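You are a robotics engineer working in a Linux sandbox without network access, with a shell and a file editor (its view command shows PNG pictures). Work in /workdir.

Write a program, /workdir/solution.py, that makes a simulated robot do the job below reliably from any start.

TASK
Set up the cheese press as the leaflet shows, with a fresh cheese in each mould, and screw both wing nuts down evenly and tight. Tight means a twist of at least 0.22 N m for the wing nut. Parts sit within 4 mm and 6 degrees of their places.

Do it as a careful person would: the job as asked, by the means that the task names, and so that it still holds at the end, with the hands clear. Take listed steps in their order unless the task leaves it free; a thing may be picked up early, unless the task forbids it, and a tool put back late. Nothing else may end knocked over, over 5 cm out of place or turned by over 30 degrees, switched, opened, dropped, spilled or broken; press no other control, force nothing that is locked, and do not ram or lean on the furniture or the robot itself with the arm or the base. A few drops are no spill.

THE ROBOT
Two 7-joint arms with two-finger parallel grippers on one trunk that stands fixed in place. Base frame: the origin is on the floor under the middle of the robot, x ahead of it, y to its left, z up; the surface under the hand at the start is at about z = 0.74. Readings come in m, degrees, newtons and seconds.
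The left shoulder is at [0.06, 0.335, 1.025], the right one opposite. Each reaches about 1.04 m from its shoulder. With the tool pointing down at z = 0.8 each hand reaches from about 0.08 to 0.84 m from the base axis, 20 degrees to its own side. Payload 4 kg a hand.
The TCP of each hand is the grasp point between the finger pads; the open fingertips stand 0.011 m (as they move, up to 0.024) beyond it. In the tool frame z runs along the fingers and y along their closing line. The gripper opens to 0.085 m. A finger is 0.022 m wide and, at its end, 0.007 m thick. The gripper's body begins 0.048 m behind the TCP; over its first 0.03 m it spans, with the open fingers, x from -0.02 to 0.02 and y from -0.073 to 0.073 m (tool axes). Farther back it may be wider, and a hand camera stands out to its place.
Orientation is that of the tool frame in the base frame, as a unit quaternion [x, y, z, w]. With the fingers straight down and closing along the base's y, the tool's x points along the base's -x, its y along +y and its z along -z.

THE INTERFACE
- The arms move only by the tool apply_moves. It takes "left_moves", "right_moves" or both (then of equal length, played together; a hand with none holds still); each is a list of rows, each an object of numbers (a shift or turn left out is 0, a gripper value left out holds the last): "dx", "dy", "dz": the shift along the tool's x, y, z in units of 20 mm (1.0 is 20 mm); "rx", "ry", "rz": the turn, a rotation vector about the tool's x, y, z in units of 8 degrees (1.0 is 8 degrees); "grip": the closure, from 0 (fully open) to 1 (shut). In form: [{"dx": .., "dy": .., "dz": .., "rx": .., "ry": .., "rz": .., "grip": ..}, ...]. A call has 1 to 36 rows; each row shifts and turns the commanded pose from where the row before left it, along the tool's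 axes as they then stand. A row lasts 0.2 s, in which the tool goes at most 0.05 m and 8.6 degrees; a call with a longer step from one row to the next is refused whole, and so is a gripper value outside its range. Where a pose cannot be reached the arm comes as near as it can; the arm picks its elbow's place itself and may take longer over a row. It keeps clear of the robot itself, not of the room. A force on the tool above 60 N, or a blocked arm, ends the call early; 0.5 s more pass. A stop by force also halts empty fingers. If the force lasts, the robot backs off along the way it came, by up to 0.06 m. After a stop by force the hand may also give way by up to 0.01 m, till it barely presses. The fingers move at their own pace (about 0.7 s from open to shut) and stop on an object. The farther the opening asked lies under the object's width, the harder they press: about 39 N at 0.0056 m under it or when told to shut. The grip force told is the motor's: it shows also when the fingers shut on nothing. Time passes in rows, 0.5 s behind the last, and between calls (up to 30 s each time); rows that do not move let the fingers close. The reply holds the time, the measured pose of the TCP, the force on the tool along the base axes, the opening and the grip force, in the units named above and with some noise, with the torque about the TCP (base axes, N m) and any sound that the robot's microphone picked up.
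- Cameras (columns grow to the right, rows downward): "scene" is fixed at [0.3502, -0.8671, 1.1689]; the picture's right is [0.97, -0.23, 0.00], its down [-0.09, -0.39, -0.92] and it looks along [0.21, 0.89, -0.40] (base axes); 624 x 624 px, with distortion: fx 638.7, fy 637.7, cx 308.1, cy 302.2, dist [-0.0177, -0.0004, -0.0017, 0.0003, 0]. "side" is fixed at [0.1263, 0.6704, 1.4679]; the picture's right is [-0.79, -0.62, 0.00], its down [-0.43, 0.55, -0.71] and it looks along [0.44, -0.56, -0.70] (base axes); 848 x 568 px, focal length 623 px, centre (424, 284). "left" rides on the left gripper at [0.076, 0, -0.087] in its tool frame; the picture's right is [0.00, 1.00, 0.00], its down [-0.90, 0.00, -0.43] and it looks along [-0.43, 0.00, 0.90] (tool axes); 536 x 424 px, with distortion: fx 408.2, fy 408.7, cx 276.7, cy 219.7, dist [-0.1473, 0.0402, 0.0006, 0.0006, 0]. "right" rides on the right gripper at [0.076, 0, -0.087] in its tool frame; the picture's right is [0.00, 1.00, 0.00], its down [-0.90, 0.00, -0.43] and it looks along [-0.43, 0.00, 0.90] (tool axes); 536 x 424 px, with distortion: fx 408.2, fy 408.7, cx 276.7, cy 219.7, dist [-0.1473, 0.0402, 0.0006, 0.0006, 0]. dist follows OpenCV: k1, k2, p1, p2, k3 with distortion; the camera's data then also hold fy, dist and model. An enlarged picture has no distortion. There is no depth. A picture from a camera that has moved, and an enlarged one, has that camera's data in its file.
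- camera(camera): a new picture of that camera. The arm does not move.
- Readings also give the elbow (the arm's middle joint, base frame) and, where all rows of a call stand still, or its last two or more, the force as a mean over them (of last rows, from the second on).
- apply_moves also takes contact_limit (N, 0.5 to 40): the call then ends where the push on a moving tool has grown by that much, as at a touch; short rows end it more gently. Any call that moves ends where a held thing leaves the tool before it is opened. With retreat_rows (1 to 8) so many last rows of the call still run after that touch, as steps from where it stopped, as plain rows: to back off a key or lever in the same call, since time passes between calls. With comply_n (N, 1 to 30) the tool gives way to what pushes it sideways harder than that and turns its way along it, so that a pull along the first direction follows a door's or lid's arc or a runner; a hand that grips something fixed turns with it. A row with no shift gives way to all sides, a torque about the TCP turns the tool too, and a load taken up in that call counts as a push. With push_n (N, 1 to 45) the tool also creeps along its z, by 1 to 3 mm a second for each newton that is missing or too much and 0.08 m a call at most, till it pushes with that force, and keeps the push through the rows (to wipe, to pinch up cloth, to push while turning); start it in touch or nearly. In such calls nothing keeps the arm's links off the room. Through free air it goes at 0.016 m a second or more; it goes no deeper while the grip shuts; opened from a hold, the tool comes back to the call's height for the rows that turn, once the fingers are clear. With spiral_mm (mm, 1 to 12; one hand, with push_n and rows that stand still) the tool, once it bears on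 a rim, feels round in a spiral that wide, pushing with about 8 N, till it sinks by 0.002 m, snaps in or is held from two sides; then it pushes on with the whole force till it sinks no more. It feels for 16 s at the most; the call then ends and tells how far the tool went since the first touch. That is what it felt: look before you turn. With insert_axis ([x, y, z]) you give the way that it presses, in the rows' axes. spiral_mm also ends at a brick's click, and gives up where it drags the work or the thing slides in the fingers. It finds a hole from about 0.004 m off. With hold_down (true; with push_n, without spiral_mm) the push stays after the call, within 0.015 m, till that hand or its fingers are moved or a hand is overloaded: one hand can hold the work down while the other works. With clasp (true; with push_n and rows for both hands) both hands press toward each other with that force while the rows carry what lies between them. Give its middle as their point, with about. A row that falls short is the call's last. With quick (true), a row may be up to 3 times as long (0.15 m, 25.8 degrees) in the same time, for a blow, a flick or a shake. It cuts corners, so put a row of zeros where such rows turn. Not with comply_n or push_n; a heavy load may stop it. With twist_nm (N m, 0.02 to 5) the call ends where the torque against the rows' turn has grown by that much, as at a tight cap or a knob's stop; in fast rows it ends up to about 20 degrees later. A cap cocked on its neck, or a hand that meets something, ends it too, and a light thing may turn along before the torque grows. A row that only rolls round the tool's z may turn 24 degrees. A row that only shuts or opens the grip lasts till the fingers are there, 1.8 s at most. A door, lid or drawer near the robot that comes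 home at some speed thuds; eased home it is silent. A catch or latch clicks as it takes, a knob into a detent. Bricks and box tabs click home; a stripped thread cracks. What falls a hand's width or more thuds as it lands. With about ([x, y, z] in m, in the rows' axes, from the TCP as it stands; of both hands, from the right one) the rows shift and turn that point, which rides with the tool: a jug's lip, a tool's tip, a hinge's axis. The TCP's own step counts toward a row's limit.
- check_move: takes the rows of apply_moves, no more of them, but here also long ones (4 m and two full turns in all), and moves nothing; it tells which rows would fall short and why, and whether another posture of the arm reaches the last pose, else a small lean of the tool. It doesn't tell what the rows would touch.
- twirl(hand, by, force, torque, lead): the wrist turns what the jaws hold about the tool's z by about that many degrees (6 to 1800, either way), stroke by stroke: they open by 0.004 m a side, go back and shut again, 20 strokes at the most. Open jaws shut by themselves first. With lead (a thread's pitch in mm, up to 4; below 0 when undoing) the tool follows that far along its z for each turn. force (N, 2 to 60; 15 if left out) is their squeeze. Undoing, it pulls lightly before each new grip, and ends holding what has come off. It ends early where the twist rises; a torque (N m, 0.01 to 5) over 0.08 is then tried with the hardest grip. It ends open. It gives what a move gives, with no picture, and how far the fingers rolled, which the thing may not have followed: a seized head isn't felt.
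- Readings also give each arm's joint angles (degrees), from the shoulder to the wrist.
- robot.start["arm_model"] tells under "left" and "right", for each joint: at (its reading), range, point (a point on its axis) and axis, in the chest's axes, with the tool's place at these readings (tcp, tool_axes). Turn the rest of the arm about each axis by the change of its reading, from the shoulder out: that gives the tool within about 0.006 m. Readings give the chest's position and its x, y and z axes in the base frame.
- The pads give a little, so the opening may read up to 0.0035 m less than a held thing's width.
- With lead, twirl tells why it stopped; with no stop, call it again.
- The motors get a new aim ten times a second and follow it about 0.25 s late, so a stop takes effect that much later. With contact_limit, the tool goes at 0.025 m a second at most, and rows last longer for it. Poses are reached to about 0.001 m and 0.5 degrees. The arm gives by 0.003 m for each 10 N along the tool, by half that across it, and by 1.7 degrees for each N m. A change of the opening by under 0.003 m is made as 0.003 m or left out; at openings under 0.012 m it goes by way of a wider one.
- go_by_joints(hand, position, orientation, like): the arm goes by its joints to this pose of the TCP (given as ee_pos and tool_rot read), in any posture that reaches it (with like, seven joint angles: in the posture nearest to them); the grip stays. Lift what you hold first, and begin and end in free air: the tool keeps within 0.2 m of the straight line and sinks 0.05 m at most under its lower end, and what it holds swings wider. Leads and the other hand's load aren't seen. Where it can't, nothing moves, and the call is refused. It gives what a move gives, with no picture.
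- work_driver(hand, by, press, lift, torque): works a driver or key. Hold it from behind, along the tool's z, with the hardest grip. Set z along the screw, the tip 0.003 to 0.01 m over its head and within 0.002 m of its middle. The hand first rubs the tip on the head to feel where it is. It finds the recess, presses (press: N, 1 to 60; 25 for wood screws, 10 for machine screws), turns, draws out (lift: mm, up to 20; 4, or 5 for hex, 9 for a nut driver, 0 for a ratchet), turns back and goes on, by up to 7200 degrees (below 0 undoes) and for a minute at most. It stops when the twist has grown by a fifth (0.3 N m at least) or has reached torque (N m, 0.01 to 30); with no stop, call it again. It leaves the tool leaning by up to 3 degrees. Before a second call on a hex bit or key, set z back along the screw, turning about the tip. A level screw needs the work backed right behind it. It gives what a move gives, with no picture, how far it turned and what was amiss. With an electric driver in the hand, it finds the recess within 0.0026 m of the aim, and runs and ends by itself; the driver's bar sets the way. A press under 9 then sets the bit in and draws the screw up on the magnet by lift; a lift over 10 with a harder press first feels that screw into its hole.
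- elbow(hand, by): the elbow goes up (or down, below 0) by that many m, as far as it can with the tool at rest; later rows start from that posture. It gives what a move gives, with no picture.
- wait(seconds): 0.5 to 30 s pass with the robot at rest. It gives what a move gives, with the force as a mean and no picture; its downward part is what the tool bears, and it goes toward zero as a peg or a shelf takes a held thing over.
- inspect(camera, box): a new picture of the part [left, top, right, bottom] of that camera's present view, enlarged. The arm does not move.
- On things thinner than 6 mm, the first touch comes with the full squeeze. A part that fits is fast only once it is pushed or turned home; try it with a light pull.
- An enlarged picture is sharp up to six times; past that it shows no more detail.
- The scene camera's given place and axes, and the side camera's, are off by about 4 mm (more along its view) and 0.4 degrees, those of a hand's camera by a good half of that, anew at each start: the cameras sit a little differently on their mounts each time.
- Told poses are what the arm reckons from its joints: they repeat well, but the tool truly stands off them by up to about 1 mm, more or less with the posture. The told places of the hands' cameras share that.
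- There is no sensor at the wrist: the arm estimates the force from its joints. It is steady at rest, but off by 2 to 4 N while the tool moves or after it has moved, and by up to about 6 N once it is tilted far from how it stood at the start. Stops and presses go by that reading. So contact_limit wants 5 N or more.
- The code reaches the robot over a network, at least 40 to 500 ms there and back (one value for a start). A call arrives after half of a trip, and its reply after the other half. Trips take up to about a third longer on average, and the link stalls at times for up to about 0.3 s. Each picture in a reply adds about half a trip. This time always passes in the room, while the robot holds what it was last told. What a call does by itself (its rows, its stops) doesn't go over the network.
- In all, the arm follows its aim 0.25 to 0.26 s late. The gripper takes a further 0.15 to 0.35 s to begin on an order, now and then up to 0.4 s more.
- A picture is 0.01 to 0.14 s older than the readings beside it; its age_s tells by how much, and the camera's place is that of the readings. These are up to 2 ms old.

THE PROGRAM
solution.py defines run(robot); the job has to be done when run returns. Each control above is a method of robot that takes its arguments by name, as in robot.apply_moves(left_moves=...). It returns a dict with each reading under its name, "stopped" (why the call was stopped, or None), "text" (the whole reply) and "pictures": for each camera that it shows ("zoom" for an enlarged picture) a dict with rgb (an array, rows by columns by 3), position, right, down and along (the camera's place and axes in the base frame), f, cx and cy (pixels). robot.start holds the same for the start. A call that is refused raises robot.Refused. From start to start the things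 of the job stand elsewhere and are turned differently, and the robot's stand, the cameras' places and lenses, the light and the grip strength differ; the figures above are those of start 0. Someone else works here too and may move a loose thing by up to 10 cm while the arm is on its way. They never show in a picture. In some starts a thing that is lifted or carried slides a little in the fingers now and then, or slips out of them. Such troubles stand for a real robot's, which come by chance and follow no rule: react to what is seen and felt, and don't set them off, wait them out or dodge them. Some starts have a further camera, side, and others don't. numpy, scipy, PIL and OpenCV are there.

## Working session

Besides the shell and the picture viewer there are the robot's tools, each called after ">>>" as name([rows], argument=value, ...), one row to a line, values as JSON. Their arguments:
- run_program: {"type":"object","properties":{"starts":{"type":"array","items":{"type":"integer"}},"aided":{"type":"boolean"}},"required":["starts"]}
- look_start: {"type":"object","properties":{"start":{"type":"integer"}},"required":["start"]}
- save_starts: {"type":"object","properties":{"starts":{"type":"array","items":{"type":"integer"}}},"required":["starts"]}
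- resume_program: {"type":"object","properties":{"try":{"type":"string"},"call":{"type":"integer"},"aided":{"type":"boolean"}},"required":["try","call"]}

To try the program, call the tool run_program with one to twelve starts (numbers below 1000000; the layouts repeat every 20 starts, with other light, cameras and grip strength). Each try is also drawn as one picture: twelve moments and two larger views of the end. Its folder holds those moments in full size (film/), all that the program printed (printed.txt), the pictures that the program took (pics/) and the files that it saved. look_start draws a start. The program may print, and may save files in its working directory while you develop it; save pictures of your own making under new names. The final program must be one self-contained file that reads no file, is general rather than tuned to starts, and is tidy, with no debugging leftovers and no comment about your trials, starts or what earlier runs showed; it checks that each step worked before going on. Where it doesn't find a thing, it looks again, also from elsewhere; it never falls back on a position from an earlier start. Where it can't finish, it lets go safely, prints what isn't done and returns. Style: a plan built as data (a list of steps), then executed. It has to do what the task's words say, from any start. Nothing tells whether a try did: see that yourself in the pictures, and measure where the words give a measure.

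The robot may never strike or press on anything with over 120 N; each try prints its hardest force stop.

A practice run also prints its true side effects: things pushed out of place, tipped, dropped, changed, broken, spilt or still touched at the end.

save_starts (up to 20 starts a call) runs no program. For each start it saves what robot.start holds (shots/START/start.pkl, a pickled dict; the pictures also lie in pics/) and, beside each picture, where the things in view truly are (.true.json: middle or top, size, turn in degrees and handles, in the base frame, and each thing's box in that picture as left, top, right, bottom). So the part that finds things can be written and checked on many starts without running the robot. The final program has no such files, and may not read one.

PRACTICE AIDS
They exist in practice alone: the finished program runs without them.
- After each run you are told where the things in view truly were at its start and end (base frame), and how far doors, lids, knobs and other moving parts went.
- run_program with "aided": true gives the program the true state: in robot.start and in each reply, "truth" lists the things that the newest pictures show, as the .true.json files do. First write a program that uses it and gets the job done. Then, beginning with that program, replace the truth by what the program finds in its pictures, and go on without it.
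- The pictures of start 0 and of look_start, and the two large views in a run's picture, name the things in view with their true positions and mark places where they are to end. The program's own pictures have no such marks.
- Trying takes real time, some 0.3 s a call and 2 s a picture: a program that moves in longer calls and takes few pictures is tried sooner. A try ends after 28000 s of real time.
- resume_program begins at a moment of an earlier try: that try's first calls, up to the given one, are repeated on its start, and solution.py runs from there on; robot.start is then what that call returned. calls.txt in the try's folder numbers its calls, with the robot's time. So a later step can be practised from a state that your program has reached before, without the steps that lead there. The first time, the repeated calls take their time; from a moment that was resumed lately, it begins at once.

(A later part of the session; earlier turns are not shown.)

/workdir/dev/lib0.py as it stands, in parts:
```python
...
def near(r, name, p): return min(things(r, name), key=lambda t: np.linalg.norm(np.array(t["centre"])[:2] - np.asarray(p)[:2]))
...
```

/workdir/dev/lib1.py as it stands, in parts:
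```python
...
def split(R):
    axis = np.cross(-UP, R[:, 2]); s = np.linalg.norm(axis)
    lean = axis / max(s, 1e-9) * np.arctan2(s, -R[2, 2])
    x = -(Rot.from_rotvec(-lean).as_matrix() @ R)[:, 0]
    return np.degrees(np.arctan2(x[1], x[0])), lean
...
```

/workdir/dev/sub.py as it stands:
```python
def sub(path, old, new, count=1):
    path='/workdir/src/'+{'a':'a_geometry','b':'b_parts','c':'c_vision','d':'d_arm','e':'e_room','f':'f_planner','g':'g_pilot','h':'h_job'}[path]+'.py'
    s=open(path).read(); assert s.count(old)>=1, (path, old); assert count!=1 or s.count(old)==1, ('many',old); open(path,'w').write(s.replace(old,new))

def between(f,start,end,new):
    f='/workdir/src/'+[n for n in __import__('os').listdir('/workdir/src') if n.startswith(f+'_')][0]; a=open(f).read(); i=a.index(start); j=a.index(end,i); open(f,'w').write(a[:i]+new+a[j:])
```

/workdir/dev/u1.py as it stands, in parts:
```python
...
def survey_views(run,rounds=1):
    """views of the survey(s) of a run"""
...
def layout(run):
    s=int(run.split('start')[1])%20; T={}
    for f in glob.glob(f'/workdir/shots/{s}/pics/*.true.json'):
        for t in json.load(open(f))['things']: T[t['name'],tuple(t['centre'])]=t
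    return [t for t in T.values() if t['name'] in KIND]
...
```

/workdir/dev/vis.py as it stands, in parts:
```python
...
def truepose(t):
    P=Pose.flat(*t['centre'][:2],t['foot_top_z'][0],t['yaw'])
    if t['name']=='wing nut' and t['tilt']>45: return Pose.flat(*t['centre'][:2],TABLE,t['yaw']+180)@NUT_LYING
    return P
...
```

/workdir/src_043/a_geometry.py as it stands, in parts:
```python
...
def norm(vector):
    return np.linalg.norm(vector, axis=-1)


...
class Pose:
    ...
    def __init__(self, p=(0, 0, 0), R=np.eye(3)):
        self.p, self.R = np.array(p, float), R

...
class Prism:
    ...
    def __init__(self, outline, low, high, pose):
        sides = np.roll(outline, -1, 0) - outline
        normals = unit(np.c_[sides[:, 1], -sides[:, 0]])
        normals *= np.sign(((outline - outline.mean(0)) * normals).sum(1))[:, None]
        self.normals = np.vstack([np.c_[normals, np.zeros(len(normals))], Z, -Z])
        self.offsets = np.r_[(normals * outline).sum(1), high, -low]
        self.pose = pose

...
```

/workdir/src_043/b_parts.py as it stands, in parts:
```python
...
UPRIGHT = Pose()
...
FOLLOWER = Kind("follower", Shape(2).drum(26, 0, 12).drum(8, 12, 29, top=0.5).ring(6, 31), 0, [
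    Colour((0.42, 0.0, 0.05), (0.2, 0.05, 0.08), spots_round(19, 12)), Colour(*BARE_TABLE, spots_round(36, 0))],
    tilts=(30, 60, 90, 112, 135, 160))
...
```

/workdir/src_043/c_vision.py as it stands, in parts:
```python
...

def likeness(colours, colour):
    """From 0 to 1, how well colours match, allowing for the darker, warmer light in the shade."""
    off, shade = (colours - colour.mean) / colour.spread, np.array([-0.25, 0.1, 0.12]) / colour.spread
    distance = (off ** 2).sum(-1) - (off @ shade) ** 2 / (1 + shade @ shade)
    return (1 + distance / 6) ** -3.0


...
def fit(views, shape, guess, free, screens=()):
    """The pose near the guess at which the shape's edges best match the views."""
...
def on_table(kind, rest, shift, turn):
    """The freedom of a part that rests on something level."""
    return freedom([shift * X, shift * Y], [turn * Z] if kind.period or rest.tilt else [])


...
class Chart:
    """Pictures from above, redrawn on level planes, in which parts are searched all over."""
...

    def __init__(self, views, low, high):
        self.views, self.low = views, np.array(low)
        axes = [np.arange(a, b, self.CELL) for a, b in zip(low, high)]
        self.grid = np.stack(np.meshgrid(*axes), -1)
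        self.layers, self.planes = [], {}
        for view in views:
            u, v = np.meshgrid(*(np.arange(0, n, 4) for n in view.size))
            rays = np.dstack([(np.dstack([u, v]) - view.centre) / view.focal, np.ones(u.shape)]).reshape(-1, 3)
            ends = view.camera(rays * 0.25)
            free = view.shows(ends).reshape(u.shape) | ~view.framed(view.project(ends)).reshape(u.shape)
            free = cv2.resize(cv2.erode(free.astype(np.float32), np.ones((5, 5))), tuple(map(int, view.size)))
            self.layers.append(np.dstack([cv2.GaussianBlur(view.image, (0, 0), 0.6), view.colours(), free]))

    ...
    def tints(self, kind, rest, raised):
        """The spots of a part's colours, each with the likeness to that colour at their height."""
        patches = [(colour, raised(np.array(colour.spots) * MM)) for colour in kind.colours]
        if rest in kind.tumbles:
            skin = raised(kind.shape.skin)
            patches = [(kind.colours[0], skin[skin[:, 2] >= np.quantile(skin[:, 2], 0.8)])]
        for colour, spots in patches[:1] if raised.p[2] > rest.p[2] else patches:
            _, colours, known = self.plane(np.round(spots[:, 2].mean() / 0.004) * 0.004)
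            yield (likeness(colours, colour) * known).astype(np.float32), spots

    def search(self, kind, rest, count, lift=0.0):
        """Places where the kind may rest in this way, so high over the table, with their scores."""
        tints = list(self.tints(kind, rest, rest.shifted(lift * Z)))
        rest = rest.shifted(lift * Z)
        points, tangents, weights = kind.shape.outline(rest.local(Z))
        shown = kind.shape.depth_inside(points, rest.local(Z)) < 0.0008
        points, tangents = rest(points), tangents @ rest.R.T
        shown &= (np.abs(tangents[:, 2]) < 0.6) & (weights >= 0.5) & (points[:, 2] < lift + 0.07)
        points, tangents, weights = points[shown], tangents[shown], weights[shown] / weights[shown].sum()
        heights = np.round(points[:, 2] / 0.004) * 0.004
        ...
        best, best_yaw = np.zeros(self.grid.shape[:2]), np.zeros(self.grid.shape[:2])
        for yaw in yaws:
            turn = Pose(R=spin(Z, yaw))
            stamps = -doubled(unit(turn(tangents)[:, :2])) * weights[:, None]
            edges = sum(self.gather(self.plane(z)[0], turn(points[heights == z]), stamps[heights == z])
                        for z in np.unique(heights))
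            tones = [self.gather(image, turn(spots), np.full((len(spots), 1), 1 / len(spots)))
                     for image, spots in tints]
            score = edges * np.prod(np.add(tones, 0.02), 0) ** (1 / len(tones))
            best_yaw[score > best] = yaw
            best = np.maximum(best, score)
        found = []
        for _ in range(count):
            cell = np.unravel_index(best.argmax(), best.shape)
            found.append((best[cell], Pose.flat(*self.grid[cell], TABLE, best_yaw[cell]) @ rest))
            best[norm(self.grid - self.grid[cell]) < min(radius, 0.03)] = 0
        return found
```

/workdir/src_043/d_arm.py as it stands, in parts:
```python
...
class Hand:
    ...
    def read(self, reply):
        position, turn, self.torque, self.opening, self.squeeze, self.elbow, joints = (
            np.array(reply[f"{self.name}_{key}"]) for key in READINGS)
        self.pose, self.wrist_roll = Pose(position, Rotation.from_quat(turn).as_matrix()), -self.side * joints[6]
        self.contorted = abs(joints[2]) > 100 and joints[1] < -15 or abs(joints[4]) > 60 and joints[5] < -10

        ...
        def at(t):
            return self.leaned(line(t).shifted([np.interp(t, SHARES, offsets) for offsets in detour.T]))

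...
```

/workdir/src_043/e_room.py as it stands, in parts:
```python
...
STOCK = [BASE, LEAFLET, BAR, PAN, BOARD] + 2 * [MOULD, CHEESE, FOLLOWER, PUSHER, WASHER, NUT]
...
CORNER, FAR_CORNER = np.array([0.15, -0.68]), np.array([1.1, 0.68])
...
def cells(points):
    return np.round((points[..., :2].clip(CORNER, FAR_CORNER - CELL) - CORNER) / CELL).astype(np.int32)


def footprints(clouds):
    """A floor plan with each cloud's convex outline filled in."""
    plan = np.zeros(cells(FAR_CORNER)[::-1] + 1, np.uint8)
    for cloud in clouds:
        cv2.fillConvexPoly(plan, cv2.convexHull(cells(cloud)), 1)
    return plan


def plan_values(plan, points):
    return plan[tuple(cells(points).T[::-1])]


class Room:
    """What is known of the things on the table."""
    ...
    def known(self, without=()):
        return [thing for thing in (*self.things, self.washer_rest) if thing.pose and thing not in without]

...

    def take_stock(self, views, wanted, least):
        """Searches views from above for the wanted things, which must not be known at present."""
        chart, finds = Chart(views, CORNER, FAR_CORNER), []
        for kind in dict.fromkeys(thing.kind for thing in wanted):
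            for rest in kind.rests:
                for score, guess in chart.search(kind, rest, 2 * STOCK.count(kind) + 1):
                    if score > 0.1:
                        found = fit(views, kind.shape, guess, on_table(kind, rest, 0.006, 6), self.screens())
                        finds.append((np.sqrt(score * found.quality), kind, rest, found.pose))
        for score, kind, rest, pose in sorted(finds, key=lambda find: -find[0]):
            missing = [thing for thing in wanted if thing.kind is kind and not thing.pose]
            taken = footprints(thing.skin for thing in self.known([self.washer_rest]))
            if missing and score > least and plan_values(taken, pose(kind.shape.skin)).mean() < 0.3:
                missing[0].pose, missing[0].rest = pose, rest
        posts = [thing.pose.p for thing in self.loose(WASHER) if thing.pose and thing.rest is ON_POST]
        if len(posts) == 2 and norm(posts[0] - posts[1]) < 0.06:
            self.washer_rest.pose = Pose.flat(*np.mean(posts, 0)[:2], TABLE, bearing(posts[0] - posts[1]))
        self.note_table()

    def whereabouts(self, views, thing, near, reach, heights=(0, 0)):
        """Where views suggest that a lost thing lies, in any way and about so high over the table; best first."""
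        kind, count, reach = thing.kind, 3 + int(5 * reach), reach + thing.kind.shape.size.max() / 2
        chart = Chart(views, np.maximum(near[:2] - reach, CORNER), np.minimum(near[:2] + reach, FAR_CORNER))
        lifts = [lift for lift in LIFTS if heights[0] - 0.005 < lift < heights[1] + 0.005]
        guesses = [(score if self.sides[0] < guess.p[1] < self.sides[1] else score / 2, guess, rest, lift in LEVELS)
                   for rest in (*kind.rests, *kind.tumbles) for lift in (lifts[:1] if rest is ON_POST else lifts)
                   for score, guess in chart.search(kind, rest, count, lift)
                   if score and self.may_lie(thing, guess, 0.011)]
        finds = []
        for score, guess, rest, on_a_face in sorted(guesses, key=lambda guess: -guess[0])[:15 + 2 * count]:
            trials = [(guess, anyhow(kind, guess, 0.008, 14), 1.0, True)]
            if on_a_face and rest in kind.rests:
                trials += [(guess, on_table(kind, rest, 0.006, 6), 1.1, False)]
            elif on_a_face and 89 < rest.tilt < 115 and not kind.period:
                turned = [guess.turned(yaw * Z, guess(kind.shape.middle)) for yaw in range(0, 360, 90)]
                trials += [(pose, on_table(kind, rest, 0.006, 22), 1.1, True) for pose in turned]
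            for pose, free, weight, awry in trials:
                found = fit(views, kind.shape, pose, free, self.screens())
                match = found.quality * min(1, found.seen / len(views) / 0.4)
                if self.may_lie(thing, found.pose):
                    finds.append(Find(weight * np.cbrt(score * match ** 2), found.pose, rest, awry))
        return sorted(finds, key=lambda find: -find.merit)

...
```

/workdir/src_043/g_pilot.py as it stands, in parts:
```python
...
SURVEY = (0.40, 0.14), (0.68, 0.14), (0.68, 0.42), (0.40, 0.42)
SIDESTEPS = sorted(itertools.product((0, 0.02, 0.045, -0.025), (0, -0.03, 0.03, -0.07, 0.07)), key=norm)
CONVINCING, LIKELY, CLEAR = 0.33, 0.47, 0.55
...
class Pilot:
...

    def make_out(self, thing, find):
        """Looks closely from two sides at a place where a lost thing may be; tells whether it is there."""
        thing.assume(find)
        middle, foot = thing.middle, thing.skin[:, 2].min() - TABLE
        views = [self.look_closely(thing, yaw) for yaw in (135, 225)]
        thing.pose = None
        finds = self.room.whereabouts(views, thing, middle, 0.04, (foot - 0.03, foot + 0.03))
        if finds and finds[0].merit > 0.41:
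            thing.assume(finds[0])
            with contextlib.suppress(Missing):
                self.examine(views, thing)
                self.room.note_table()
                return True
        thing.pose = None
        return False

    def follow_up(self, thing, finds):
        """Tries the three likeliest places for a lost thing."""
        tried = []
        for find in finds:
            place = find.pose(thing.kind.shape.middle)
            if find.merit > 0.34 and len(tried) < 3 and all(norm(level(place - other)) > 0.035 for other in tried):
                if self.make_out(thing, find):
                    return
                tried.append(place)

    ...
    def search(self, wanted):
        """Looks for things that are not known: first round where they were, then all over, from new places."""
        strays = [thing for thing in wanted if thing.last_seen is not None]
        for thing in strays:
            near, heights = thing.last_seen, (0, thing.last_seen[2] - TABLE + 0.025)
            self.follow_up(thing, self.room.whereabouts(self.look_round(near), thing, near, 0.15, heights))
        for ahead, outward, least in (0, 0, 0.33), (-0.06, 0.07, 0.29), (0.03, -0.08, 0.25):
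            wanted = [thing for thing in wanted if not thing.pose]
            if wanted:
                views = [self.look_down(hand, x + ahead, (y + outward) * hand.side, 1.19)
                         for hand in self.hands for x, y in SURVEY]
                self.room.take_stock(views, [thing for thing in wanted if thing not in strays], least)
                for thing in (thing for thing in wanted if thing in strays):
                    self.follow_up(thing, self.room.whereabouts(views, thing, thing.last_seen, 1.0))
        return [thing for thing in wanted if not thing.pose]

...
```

```bash
cd /workdir; cat > /tmp/e1.py <<'EOF'
exec(open('/workdir/dev/sub.py').read())
sub('c','''def likeness(colours, colour):
    """From 0 to 1, how well colours match, allowing for the darker, warmer light in the shade."""
    off, shade = (colours - colour.mean) / colour.spread, np.array([-0.25, 0.1, 0.12]) / colour.spread
''','''def likeness(colours, colour, gloom):
    """From 0 to 1, how well colours match, allowing for the darker, warmer light in the shade.
    The greater the gloom, the deeper the shade may be."""
    spread = np.sqrt(gloom) * np.array(colour.spread)
    off, shade = (colours - colour.mean) / spread, gloom ** 1.5 * np.array([-0.25, 0.1, 0.12]) / spread
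''')
sub('c','''    def __init__(self, views, low, high):
        self.views, self.low = views, np.array(low)
''','''    def __init__(self, views, low, high, gloom):
        self.views, self.gloom = views, gloom
''')
sub('c','likeness(colours, colour) * known','likeness(colours, colour, self.gloom) * known')
sub('c','''    def search(self, kind, rest, count, lift=0.0):
        """Places where the kind may rest in this way, so high over the table, with their scores."""''','''    def search(self, kind, rest, count, lift=0.0, free=1):
        """Places where the kind may rest in this way, so high over the table, with their scores."""''')
sub('c','score = edges * np.prod','score = free * edges * np.prod')
sub('e','''    def take_stock(self, views, wanted, least):''','''    def take_stock(self, views, wanted, least, gloom):''')
sub('e','''        chart, finds = Chart(views, CORNER, FAR_CORNER), []
''','''        chart, finds = Chart(views, CORNER, FAR_CORNER, gloom), []
        free = 1 - plan_values(self.taken(), chart.grid)
''')
sub('e','chart.search(kind, rest, 2 * STOCK.count(kind) + 1):','chart.search(kind, rest, 2 * STOCK.count(kind) + 1, free=free):')
sub('e','''            taken = footprints(thing.skin for thing in self.known([self.washer_rest]))
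            if missing and score > least and plan_values(taken, pose(kind.shape.skin)).mean() < 0.3:''','''            if missing and score > least and plan_values(self.taken(), pose(kind.shape.skin)).mean() < 0.3:''')
sub('e','''    def take_stock(self, views''','''    def taken(self):
        return footprints(thing.skin for thing in self.known([self.washer_rest]))

    def take_stock(self, views''')
sub('e','def whereabouts(self, views, thing, near, reach, heights=(0, 0)):','def whereabouts(self, views, thing, near, reach, heights=(0, 0), gloom=1):')
sub('e','np.minimum(near[:2] + reach, FAR_CORNER))','np.minimum(near[:2] + reach, FAR_CORNER), gloom)')
sub('g','def make_out(self, thing, find):','def make_out(self, thing, find, gloom):')
sub('g','(foot - 0.03, foot + 0.03))','(foot - 0.03, foot + 0.03), gloom)')
sub('g','def follow_up(self, thing, finds):','def follow_up(self, thing, finds, gloom=1):')
sub('g','if self.make_out(thing, find):','if self.make_out(thing, find, gloom):')
sub('g','for ahead, outward, least in (0, 0, 0.33), (-0.06, 0.07, 0.29), (0.03, -0.08, 0.25):','for ahead, outward, least, gloom in SURVEY_ROUNDS:')
sub('g','if thing not in strays], least)','if thing not in strays], least, gloom)')
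sub('g','''                    self.follow_up(thing, self.room.whereabouts(views, thing, thing.last_seen, 1.0))''','''                    finds = self.room.whereabouts(views, thing, thing.last_seen, 1.0, gloom=gloom)
                    self.follow_up(thing, finds, gloom)''')
sub('g','''SIDESTEPS =''','''# Each round looks from so far ahead and outward of the last, asks for less, and allows for a deeper shade.
SURVEY_ROUNDS = (0, 0, 0.33, 1), (-0.06, 0.07, 0.29, 2), (0.03, -0.08, 0.25, 4)
SIDESTEPS =''')
EOF
python /tmp/e1.py; grep -n "self.low" src/*.py; cat > dev/u2.py <<'EOF'
exec(open('/workdir/dev/u1.py').read().split("if __name__")[0])
run=sys.argv[1]; V=survey_views(run,3); T=layout(run)
room=Room()
for r,(a,o,least,gloom) in enumerate(SURVEY_ROUNDS):
    wanted=[t for t in room.things if not t.pose]
    views=V[8*r:8*r+8]
    if not wanted or len(views)<8: break
    t0=time.time(); room.take_stock(views,wanted,least,gloom)
    for t in wanted:
        if t.pose:
            ts=[truepose(x) for x in T if KIND[x['name']] is t.kind]
            print(r,t.kind.name,t.pose.p,'err %.1f mm'%(min(norm((t.pose.p-x.p)[:2]) for x in ts)*1000) if ts else '')
        else: print(r,t.kind.name,'MISSING')
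    print('time',time.time()-t0)
TF=[truepose(t) for t in T if t['name']=='follower']
for gloom in (1,2,3,4,6):
  for r in range(3):
    views=V[8*r:8*r+8]
    if len(views)<8: break
    chart=Chart(views,CORNER,FAR_CORNER,gloom)
    out=[]
    for score,guess in chart.search(FOLLOWER,UPRIGHT,8):
        F=fit(views,FOLLOWER.shape,guess,on_table(FOLLOWER,UPRIGHT,.006,6)); out.append('%.2f/%.2f%s'%(score,np.sqrt(score*F.quality),'*'*int(min(norm(F.pose.p-t.p) for t in TF)<.01)))
    print(gloom,r,out)
EOF
python dev/u2.py 043_start105
```

```text
src/a_geometry.py:126:        self.centre, self.radius, self.low, self.high, self.bore = centre, radius, low, high, bore
src/a_geometry.py:130:        return np.max([radii - self.radius, (self.bore or -1) - radii, self.low - heights, heights - self.high], 0)
src/a_geometry.py:135:        ends = np.sort((np.array([self.low, self.high]) - points[:, 2:]) / rise[:, None], 1).clip(0, 1)
src/h_job.py:213:            view = self.lower(hand, goal._replace(pose=self.nudged(goal.pose, hand)))Traceback (most recent call last):
  File "/workdir/dev/u2.py", line 8, in <module>
    t0=time.time(); room.take_stock(views,wanted,least,gloom)
                    ~~~~~~~~~~~~~~~^^^^^^^^^^^^^^^^^^^^^^^^^^
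  File "solution", line 1196, in take_stock
  File "solution", line 744, in search
ValueError: operands could not be broadcast together with shapes (380,544) (544,380) 
```

```bash
cd /workdir; cat > /tmp/e2.py <<'EOF'
exec(open('/workdir/dev/sub.py').read())
sub('e','''    return plan[tuple(cells(points).T[::-1])]''','''    at = cells(points)
    return plan[at[..., 1], at[..., 0]]''')
EOF
python /tmp/e2.py; python dev/u2.py 043_start105
```

```text
0 base [ 0.56 -0.03  0.74] err 1.9 mm
0 leaflet [0.7  0.05 0.74] 
0 crossbar [ 0.66 -0.36  0.74] err 2.4 mm
0 whey pan [0.39 0.14 0.74] err 1.3 mm
0 draining board [ 0.38 -0.12  0.74] err 1.8 mm
0 mould [0.55 0.17 0.74] err 2.2 mm
0 cheese [0.51 0.28 0.74] err 0.2 mm
0 follower [0.59 0.35 0.74] err 0.3 mm
0 pusher block [ 0.51 -0.33  0.74] err 2.1 mm
0 washer [ 0.41 -0.26  0.76] err 2.2 mm
0 wing nut [ 0.35 -0.49  0.75] err 2.9 mm
0 mould [0.35 0.29 0.74] err 1.5 mm
0 cheese [0.64 0.2  0.74] err 0.0 mm
0 follower MISSING
0 pusher block [ 0.4  -0.4   0.74] err 2.9 mm
0 washer [ 0.4  -0.31  0.76] err 2.5 mm
0 wing nut [ 0.33 -0.29  0.75] err 1.6 mm
time 38.226842641830444
1 follower [0.43 0.38 0.74] err 0.6 mm
time 2.2429323196411133
1 0 ['0.59/0.58*', '0.22/0.24', '0.18/0.19', '0.18/0.25', '0.17/0.23', '0.17/0.22', '0.16/0.23', '0.15/0.17']
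1 1 ['0.56/0.54*', '0.22/0.26', '0.19/0.20', '0.17/0.24', '0.16/0.24', '0.16/0.23', '0.15/0.20', '0.14/0.17']
1 2 ['0.60/0.58*', '0.21/0.22', '0.18/0.25', '0.18/0.21', '0.17/0.25', '0.16/0.21', '0.16/0.24', '0.15/0.18']
2 0 ['0.68/0.61*', '0.39/0.49*', '0.35/0.31', '0.26/0.29', '0.25/0.22', '0.22/0.21', '0.21/0.28', '0.21/0.25']
2 1 ['0.67/0.59*', '0.38/0.34', '0.34/0.45*', '0.26/0.27', '0.25/0.24', '0.24/0.26', '0.24/0.22', '0.22/0.26']
2 2 ['0.68/0.62*', '0.33/0.47*', '0.30/0.27', '0.26/0.24', '0.26/0.25', '0.26/0.32', '0.21/0.24', '0.21/0.28']
3 0 ['0.70/0.62*', '0.51/0.56*', '0.41/0.34', '0.32/0.32', '0.30/0.24', '0.29/0.29', '0.23/0.24', '0.23/0.22']
3 1 ['0.70/0.61*', '0.46/0.52*', '0.46/0.37', '0.32/0.29', '0.31/0.29', '0.29/0.30', '0.29/0.26', '0.26/0.23']
3 2 ['0.71/0.63*', '0.46/0.55*', '0.36/0.30', '0.32/0.36', '0.31/0.26', '0.28/0.28', '0.28/0.26', '0.24/0.28']
4 0 ['0.71/0.63*', '0.57/0.59*', '0.44/0.35', '0.35/0.34', '0.33/0.31', '0.33/0.25', '0.26/0.27', '0.25/0.27']
4 1 ['0.72/0.61*', '0.52/0.56*', '0.50/0.39', '0.35/0.31', '0.34/0.31', '0.33/0.32', '0.30/0.27', '0.28/0.28']
4 2 ['0.71/0.64*', '0.53/0.58*', '0.39/0.31', '0.36/0.38', '0.34/0.27', '0.32/0.30', '0.28/0.26', '0.27/0.30']
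6 0 ['0.71/0.63*', '0.62/0.62*', '0.48/0.36', '0.39/0.36', '0.38/0.33', '0.36/0.27', '0.31/0.30', '0.30/0.30']
6 1 ['0.73/0.62*', '0.59/0.59*', '0.55/0.41', '0.40/0.33', '0.38/0.34', '0.37/0.32', '0.32/0.31', '0.32/0.31']
6 2 ['0.72/0.64*', '0.59/0.62*', '0.43/0.33', '0.39/0.40', '0.37/0.28', '0.36/0.32', '0.32/0.31', '0.31/0.32']
```

```bash
cd /workdir; sed -i 's/(0.03, -0.08, 0.25, 4)/(0.03, -0.08, 0.25, 3)/' src/g_pilot.py; cat dev/build.py | head -120; for r in 043_start103 043_start108 043_start100 043_start106; do echo == $r; cat runs/$r/printed.txt | head -30; done
```

```text
import sys, glob, base64, zlib
src=''.join(open(f).read() for f in sorted(glob.glob('/workdir/src/*.py')))
a=dict(x.split('=') for x in sys.argv[1:] if '=' in x)
if 'final' not in sys.argv:
    resume={}
    for item in filter(None,a.get('resume','').split(',')):
        run,call=item.split(':'); line=[l for l in open(f'/workdir/runs/{run}/calls.txt') if l.split()[0]==call][0]
        resume[float(line.split()[1])]=(int(call),base64.b64encode(zlib.compress(open(f'/workdir/runs/{run}/state_{call}.pkl','rb').read())))
    src+='\n'+open('/workdir/dev/pick.py').read()+open('/workdir/dev/footer.py').read()+'_STOP=%s\n_RESUME=%r\n'%(a.get('stop',99),resume)
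    if 'extra' in a: src+=open(a['extra']).read()
compile(src,'s','exec'); open('/workdir/solution.py','w').write(src)
== 043_start103
fit the draining board: the draining board stays 4.4 mm above its place
fit the draining board: the draining board stays 4.9 mm above its place
fit the draining board: the draining board stays 4.4 mm above its place
fit the right cheese: the cheese is not where it was
fit the right follower: the follower stays 3.8 mm above its place
fit the right follower: the follower stays 3.3 mm above its place
fit the right follower: the follower stays 4.3 mm above its place
fit the right follower: the follower stays 5.0 mm above its place
twist at the nuts: 0.21 N m, 0.23 N m
twist at the nuts: 1.07 N m, 0.60 N m
The press is set up and both wing nuts are tight.
== 043_start108
fit the left follower: the follower stays 3.0 mm above its place
fit the left follower: the follower stays 4.8 mm above its place
fit the left follower: the follower stays 3.4 mm above its place
fit the left follower: the follower stays 4.3 mm above its place
fit the right wing nut: the right arm fell 8 mm short
twist at the nuts: 0.52 N m, 0.26 N m
twist at the nuts: 0.53 N m, 0.80 N m
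The press is set up and both wing nuts are tight.
== 043_start100
fit the draining board: the draining board is not where it was
fit the crossbar: the crossbar stays 8.6 mm above its place
fit the crossbar: the crossbar stays 8.8 mm above its place
fit the crossbar: the crossbar stays 8.0 mm above its place
twist at the nuts: 0.23 N m, 0.30 N m
twist at the nuts: 0.59 N m, 0.54 N m
The press is set up and both wing nuts are tight.
== 043_start106
fit the whey pan: the whey pan stays 3.9 mm above its place
fit the crossbar: the crossbar stays 5.1 mm above its place
twist at the nuts: 0.35 N m, 0.24 N m
twist at the nuts: 0.50 N m, 0.56 N m
The press is set up and both wing nuts are tight.
```

```bash
cd /workdir; cat dev/footer.py; for r in 043_start108; do echo == $r; n=$(grep -n "fit the left follower" runs/$r/log.txt | head -1 | cut -d: -f1); sed -n "$n,+60p" runs/$r/log.txt | cut -c1-190; done
```

```text
# ================= development footer =================
import sys as _sys, time as _time, traceback as _tb, os as _os
_NAME={BASE:'cheese press base',PAN:'whey pan',BOARD:'draining board',MOULD:'cheese mould',CHEESE:'fresh cheese',FOLLOWER:'follower',PUSHER:'pusher block',WASHER:'washer',BAR:'crossbar',NUT:'wing nut',ROD_END:'cheese press base'}
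class _D: since=0; guard=170; n=-1; calls=0; truth=[]; clock=0; log=None; fits=None; pic=None
def _say(*a): print(_D.calls,'%.0fs'%_D.clock,*a,file=_D.log,flush=True)
def _f(v,k=1000,n=1): return '('+' '.join('%.*f'%(n,x*k) for x in np.atleast_1d(v))+')'
class _Robot:
    def __init__(s,r): s.r,s.start,s.Refused=r,r.start,r.Refused
    def __getattr__(s,name):
        def call(**kw):
            _D.calls+=1; _D.since+=1
            if _D.since>_D.guard: _say('GUARD'); print('GUARD'); raise _Stop
            try: r=getattr(s.r,name)(**kw)
            except s.Refused as e: _say('REFUSED',e); raise
            _D.clock=r.get('clock',_D.clock); _D.reply=r
            if 'truth' in r: _D.truth=r['truth']
            if r.get('pictures') and name!='apply_moves': k,p=list(r['pictures'].items())[0]; _D.n+=1; _D.pic=(_D.n,k,{a:b for a,b in p.items() if a!='rgb'})
            if r.get('stopped'):
                h='left' if 'left_moves' in kw else 'right'; _say('   stop',r['stopped'][:95].replace('the force on the tool changed by as much as was asked','CONTACT').split(';')[0],'F',r[h+'_ft_force'],'Tz',r[h+'_ft_torque'][2])
            if name in('apply_moves','elbow','go_by_joints'):
                h=kw.get('hand') or ('left' if 'left_moves' in kw else 'right'); print(_D.calls,name[:5],h,len(kw.get(h+'_moves',[])),_f(np.array(r[h+'_ee_pos']),1000,0),'yaw %.0f'%yaw_and_lean(Rotation.from_quat(r[h+'_tool_rot']).as_matrix())[0],_f(yaw_and_lean(Rotation.from_quat(r[h+'_tool_rot']).as_matrix())[1][:2],1,0),'q',r[h+'_joint angles'],'elbow',_f(np.array(r[h+'_elbow']),1000,0),file=_D.joints,flush=True)
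                if 'fell short' in r['text'] or 'falls short' in r['text']: print(r['text'],file=_D.joints,flush=True)
            for k in r:
                if any(w in k for w in('sound','hear','micro')): _say('   SOUND',k,r[k])
            return r
        return call
def _err(kind,pose):
    T=[t for t in _D.truth if t['name']==_NAME.get(kind)]
    if not T: return '',None
    if kind is ROD_END:
        t=T[0]; c=min((Pose.flat(*t['centre'][:2],TABLE,t['yaw'])(np.array([s*ROD,0,ROD_TOP])) for s in(-1,1)),key=lambda c:norm(c-pose.p)); return 'err'+_f(pose.p-c),t
    c=pose(kind.shape.bounds.mean(0)); t=min(T,key=lambda t:norm(c-t['centre'])); yaw=bearing(pose.R[:,2])+90 if pose.tilt>60 else pose.yaw
    return 'err'+_f(c-t['centre'])+(' dyaw %.1f'%wrap(yaw-t['yaw'],180) if kind.period else '')+' tilt %.1f/%d'%(pose.tilt,t['tilt']),t
_fit=fit
def fit(views,shape,guess,free,screens=()):
    F=_fit(views,shape,guess,free,screens); who=_sys._getframe(1).f_code.co_name; kind=[k for k in _NAME if k.shape is shape]
    if who not in('take_stock','whereabouts'):
        e,t=_err(kind[0],F.pose) if kind else ('',None)
        _say('  ','#%d'%_D.n,who,kind[0].name if kind else 'pads','q %.2f seen %.2f doubt %.2f dist %.0f'%(F.quality,F.seen,F.doubt*1000,norm(views[0].camera.p-guess.p)*1000),'moved',_f(F.pose.p-guess.p),_f(turn_of(F.pose.R@guess.R.T),1),e)
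        _pk.dump(_dumps(dict(who=who,pic=_D.pic,camera=views[0].camera,vscreens=views[0].screens,shape=shape,guess=guess,free=free,screens=list(screens),fit=F,truth=t),globals()),_D.fits); _D.fits.flush()
    return F
def _wrap(cls,name,before=None,after=None):
    f=getattr(cls,name)
    def g(s,*a,**k):
        if before: before(s,*a,**k)
        r=f(s,*a,**k)
        if after: after(s,r,*a,**k)
        return r
    setattr(cls,name,g)
def _tool(t): y,l=yaw_and_lean(t.R); return '%s yaw %.0f lean %.0f'%(_f(t.p,1000,0),y,norm(l))
_wrap(Job,'pick_up',lambda s,c:_say(' pick',c.thing.kind.name,c.hand.name,'cost %.1f'%c.cost,_tool(c.pick@c.grip.tool),'->',_tool(resting_pose(c.goal,c.grip.tool.inverse())),'fine' if c.goal.fine else 'table'),lambda s,r,c:_say('   held' if r else '   replan',c.hand.opening,c.hand.squeeze))
_wrap(Hand,'feel',None,lambda s,r,g,*a:_say('   feel off',_f(s.pose.p-g.p),'rot',_f(turn_of(s.pose.R@g.R.T),1),'F',np.array(_D.reply[s.name+'_ft_force'])))
_wrap(Job,'stroke',None,lambda s,r,nut,*a:_say(' stroke y %.0f'%(nut.pose.p[1]*1000),_f(a,1),'z %.2f'%(nut.pose.p[2]*1000),'twist %.2f turned %.0f'%r,_err(NUT,nut.pose)[0]))
_wrap(Job,'recover',lambda s,t:_say('TROUBLE',type(t).__name__,t))
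_wrap(Room,'take_stock',None,lambda s,r,views,wanted,*a:_say(' stock',*['%s:%s'%(t.kind.name[:6],_err(t.kind,t.pose)[0][3:].split(')')[0]+')' if t.pose else 'NONE') for t in wanted]))
def _save(job,r,step,*a):
    if step in PLAN:
        i=PLAN.index(step); _D.since=0; _D.guard=250 if i>14 else 170; _say('DONE',i,step.words,'cpu %.0f'%_time.process_time()); open('state_%d.pkl'%_D.calls,'wb').write(_dumps((i+1,job),globals(),{'robot':job.hands[0].robot}))
        if i>=_STOP: raise _Stop
class _Stop(Exception): pass
_wrap(Job,'perform',None,_save)
_run=run
def run(robot):
    global Job,PLAN
    np.set_printoptions(precision=1,suppress=True); _D.log=open('log.txt','w'); _D.fits=open('fits.pkl','wb'); _D.joints=open('joints.txt','w'); robot=_Robot(robot)
    try:
        if _RESUME and robot.start['clock']>1:
            import zlib,base64; _D.calls,blob=_RESUME[min(_RESUME,key=lambda c:abs(c-robot.start['clock']))]; _D.truth=robot.start.get('truth',[])
            first,job=_loads(zlib.decompress(base64.b64decode(blob)),globals(),{'robot':robot}); setbacks=(Trouble,robot.Refused)
            for step in PLAN[first:]: job.perform(step,setbacks)
        else: _run(robot)
    except _Stop: pass
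    except Exception: _say(_tb.format_exc()); print(_tb.format_exc()[-900:])
_wrap(View,'__init__',lambda s,picture,*a:setattr(s,'picture',picture))
def _stray(s,r,views,thing,*a):
    T=[t for t in _D.truth if t['name']==_NAME.get(thing.kind) and not any(o.kind is thing.kind and o is not thing and norm(o.middle-t['centre'])<.012 for o in s.known())]; out=[]
    for f in r:
        c=f.pose(thing.kind.shape.middle)
        if len(out)<3 and all(norm(c-o[0])>.01 or abs(f.pose.tilt-o[1].pose.tilt)>20 for o in out): out.append((c,f))
    _say(' stray',len(views),thing.kind.name,'truly',*['%s tilt %d'%(_f(np.array(t['centre']),1000,0),t['tilt']) for t in T],*['| %.2f e%.0f t%d%s'%(f.merit,1000*min([norm(c-t['centre']) for t in T],default=-.001),f.pose.tilt,'a'*f.awry) for c,f in out],'cpu %.0f'%(_time.process_time()-_D.t0))
    if len(views)<5: open('stray_%d.pkl'%_D.calls,'wb').write(_dumps((s,thing,[(v.picture,v.camera,v.screens) for v in views],a,T),globals()))
_wrap(Room,'whereabouts',lambda *a:setattr(_D,'t0',_time.process_time()),_stray)
_wrap(Job,'choose',lambda s,seat:any(t.awry or t.last_seen is not None and t.rest.tilt for t in s.room.loose(seat.kind)) and open('choose_%d.pkl'%_D.calls,'wb').write(_dumps((s,seat),globals(),{'robot':s.hands[0].robot})))
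_wrap(Hand,'settle_on',lambda s,aim,limits:_say('   short:',_D.reply['text'][:1500].replace('\n',' ')) if norm(s.pose.p-aim.p)>.006 and not limits else None)
_wrap(Job,'centre',lambda s,h,*a:setattr(_D,'p0',h.pose.p),lambda s,r,h,*a:_say(' centre',_f(h.pose.p-_D.p0)))
== 043_start108
196 404s DONE 8 fit the left follower cpu 69
196 404s  pick pusher block right cost 0.0 (463 -320 773) yaw 180 lean 0 -> (563 -91 867) yaw -136 lean 0 fine
198 408s    #58 locate pusher block q 0.82 seen 1.06 doubt 0.13 dist 179 moved (0.5 -1.6 0.0) (0.0 0.0 0.0) 
199 412s    feel off (-0.2 -0.1 0.0) rot (-0.2 0.1 0.2) F [ 0.  -0.2 -0.7]
202 417s    held 0.0377 41.2
204 421s    #59 check_hold pusher block q 0.82 seen 0.90 doubt 0.40 dist 136 moved (-0.3 -0.3 -0.2) (0.0 -0.0 0.0) 
204 421s    #59 check_hold pusher block q 0.83 seen 0.81 doubt 0.49 dist 136 moved (-0.3 -0.3 -0.2) (0.0 -0.0 0.0) 
204 421s    #59 check_hold pusher block q 0.82 seen 0.83 doubt 0.48 dist 139 moved (-0.3 -0.2 2.6) (0.0 -0.0 0.0) 
204 421s    #59 locate follower q 0.73 seen 0.81 doubt 0.12 dist 162 moved (1.6 -1.7 0.0) (0.0 0.0 0.0) 
206 425s    feel off (-0.2 0.2 0.1) rot (-0.2 -0.0 -0.2) F [ 0.9 -0.9 -0.7]
207 425s    #60 check_hold pusher block q 0.82 seen 0.90 doubt 0.39 dist 136 moved (-0.0 -0.0 -0.1) (0.0 -0.0 0.0) 
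207 425s    #60 check_hold pusher block q 0.83 seen 0.81 doubt 0.48 dist 136 moved (-0.0 -0.0 -0.0) (0.0 -0.0 0.0) 
207 425s    #60 check_hold pusher block q 0.82 seen 0.83 doubt 0.47 dist 139 moved (-0.2 -0.2 2.6) (0.0 -0.0 0.0) 
208 428s    feel off (-0.5 -0.0 0.6) rot (-0.2 -0.1 -0.2) F [-1.4 -0.2  1.6]
209 428s    #61 check_hold pusher block q 0.82 seen 0.90 doubt 0.40 dist 136 moved (-0.1 -0.1 -0.0) (-0.1 0.1 -0.0) 
209 428s    #61 check_hold pusher block q 0.83 seen 0.81 doubt 0.48 dist 136 moved (-0.0 -0.1 -0.0) (-0.1 0.1 -0.0) 
209 428s    #61 check_hold pusher block q 0.82 seen 0.82 doubt 0.48 dist 139 moved (-0.3 -0.2 2.6) (-0.1 0.1 -0.0) 
209 428s    #61 centre base q 0.58 seen 0.20 doubt 0.35 dist 215 moved (-0.9 -0.5 0.0) (0.0 0.0 0.2) 
211 431s    feel off (0.2 -0.1 0.1) rot (-0.2 -0.0 -0.2) F [-0.3  0.  -0.5]
211 431s  centre (2.2 -0.2 0.1)
215 434s    #62 examine pusher block q 0.80 seen 1.06 doubt 0.53 dist 162 moved (0.3 -0.9 -0.4) (0.0 0.2 0.0) 
215 434s    #62 examine pusher block q 0.80 seen 1.06 doubt 0.13 dist 162 moved (0.5 -0.8 0.0) (0.0 0.0 0.0) 
215 434s    #62 locate pusher block q 0.80 seen 1.06 doubt 0.13 dist 162 moved (0.5 -0.8 0.0) (0.0 0.0 0.0) 
215 434s DONE 9 fit the right pusher block cpu 70
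215 434s  pick pusher block right cost 0.0 (745 -363 773) yaw 180 lean 0 -> (568 -4 867) yaw -151 lean 0 fine
217 438s    #63 locate pusher block q 0.83 seen 1.06 doubt 0.13 dist 179 moved (0.3 -1.4 0.0) (0.0 0.0 0.0) 
218 443s    feel off (0.5 0.0 -0.7) rot (0.0 0.1 0.2) F [-0.6  1.1  1.5]
221 447s    held 0.0381 41.3
223 452s    #64 check_hold pusher block q 0.80 seen 0.91 doubt 0.39 dist 136 moved (-0.3 -0.1 0.3) (-0.0 0.0 0.0) 
223 452s    #64 check_hold pusher block q 0.80 seen 0.97 doubt 0.43 dist 136 moved (-0.1 -0.0 0.4) (0.0 -0.0 -0.0) 
223 452s    #64 check_hold pusher block q 0.81 seen 0.85 doubt 0.46 dist 139 moved (-0.6 -0.3 3.9) (-0.0 0.0 0.0) 
223 452s    #64 locate follower q 0.70 seen 0.87 doubt 0.12 dist 161 moved (-1.4 1.6 0.0) (0.0 0.0 0.0) 
225 456s    feel off (-0.0 -0.6 0.0) rot (0.1 0.1 0.0) F [0.1 0.4 0.6]
226 456s    #65 check_hold pusher block q 0.82 seen 0.92 doubt 0.39 dist 136 moved (0.1 0.0 0.1) (-0.0 0.0 0.0) 
226 456s    #65 check_hold pusher block q 0.83 seen 0.89 doubt 0.45 dist 136 moved (0.1 0.0 0.1) (0.0 -0.0 -0.0) 
226 456s    #65 check_hold pusher block q 0.83 seen 0.85 doubt 0.45 dist 139 moved (-0.6 -0.3 3.9) (-0.0 0.0 0.0) 
227 459s    feel off (0.4 0.0 0.5) rot (0.1 0.0 0.0) F [-0.6 -0.5  1.1]
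228 459s    #66 check_hold pusher block q 0.82 seen 0.91 doubt 0.39 dist 136 moved (0.0 -0.0 0.0) (0.0 -0.0 -0.0) 
228 459s    #66 check_hold pusher block q 0.83 seen 0.89 doubt 0.45 dist 136 moved (0.1 0.0 0.1) (0.0 -0.0 -0.0) 
228 459s    #66 check_hold pusher block q 0.81 seen 0.89 doubt 0.46 dist 139 moved (-0.6 -0.3 3.9) (-0.0 0.1 0.0) 
228 459s    #66 centre base q 0.52 seen 0.39 doubt 0.17 dist 231 moved (-0.4 -2.4 0.0) (0.0 0.0 0.1) 
228 459s  centre (0.0 0.0 0.0)
232 463s    #67 examine pusher block q 0.85 seen 1.06 doubt 0.52 dist 161 moved (-0.2 -1.2 -0.5) (0.1 0.2 -0.0) 
232 463s    #67 examine pusher block q 0.83 seen 1.06 doubt 0.12 dist 161 moved (0.2 -1.1 0.0) (0.0 0.0 0.0) 
232 463s    #67 locate pusher block q 0.83 seen 1.06 doubt 0.12 dist 161 moved (0.2 -1.1 0.0) (0.0 0.0 0.0) 
232 463s DONE 10 fit the left pusher block cpu 72
232 463s  pick crossbar right cost 0.8 (703 -88 765) yaw -99 lean 0 -> (567 5 889) yaw -91 lean 0 fine
234 468s    #68 locate crossbar q 0.83 seen 0.45 doubt 0.24 dist 206 moved (0.8 -0.7 0.0) (0.0 0.0 -0.3) 
235 472s    feel off (-0.1 0.2 -0.3) rot (-0.2 0.0 0.1) F [-0.1  0.   1. ]
238 477s    held 0.034 41.3
240 481s    #69 check_hold crossbar q 0.84 seen 0.26 doubt 1.00 dist 164 moved (-0.1 0.1 0.2) (-0.3 0.0 -0.2) 
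240 481s    #69 check_hold crossbar q 0.83 seen 0.26 doubt 1.32 dist 164 moved (-0.2 0.0 0.5) (-0.4 0.0 -0.2) 
240 481s    #69 check_hold crossbar q 0.84 seen 0.27 doubt 1.22 dist 165 moved (-0.2 -0.1 3.0) (-0.3 0.0 -0.2) 
240 481s    #69 locate base q 0.63 seen 0.19 doubt 0.26 dist 301 moved (0.1 -2.3 0.0) (0.0 0.0 0.3) 
240 481s    #69 locate rod q 0.75 seen 2.02 doubt 0.18 dist 119 moved (0.1 -0.0 0.0) (0.0 0.0 0.0) 
242 486s    feel off (0.3 -0.1 -0.0) rot (-0.2 0.1 0.1) F [-0.6 -1.2 -1.2]
243 486s    #70 check_hold crossbar q 0.71 seen 0.26 doubt 1.04 dist 164 moved (-0.0 -0.1 0.2) (-0.2 0.0 0.0) 
243 486s    #70 check_hold crossbar q 0.71 seen 0.26 doubt 1.46 dist 164 moved (0.0 -0.3 0.6) (-0.5 0.0 0.0) 
243 486s    #70 check_hold crossbar q 0.71 seen 0.25 doubt 1.54 dist 165 moved (-0.1 -0.4 3.3) (-0.6 0.0 -0.1) 
243 486s    #70 off_the_rods base q 0.56 seen 0.23 doubt 0.39 dist 286 moved (-0.0 0.1 0.0) (0.0 0.0 0.1) 
244 490s    feel off (0.7 0.4 0.3) rot (-0.4 0.0 0.1) F [-1.6 -1.1  0.5]
```

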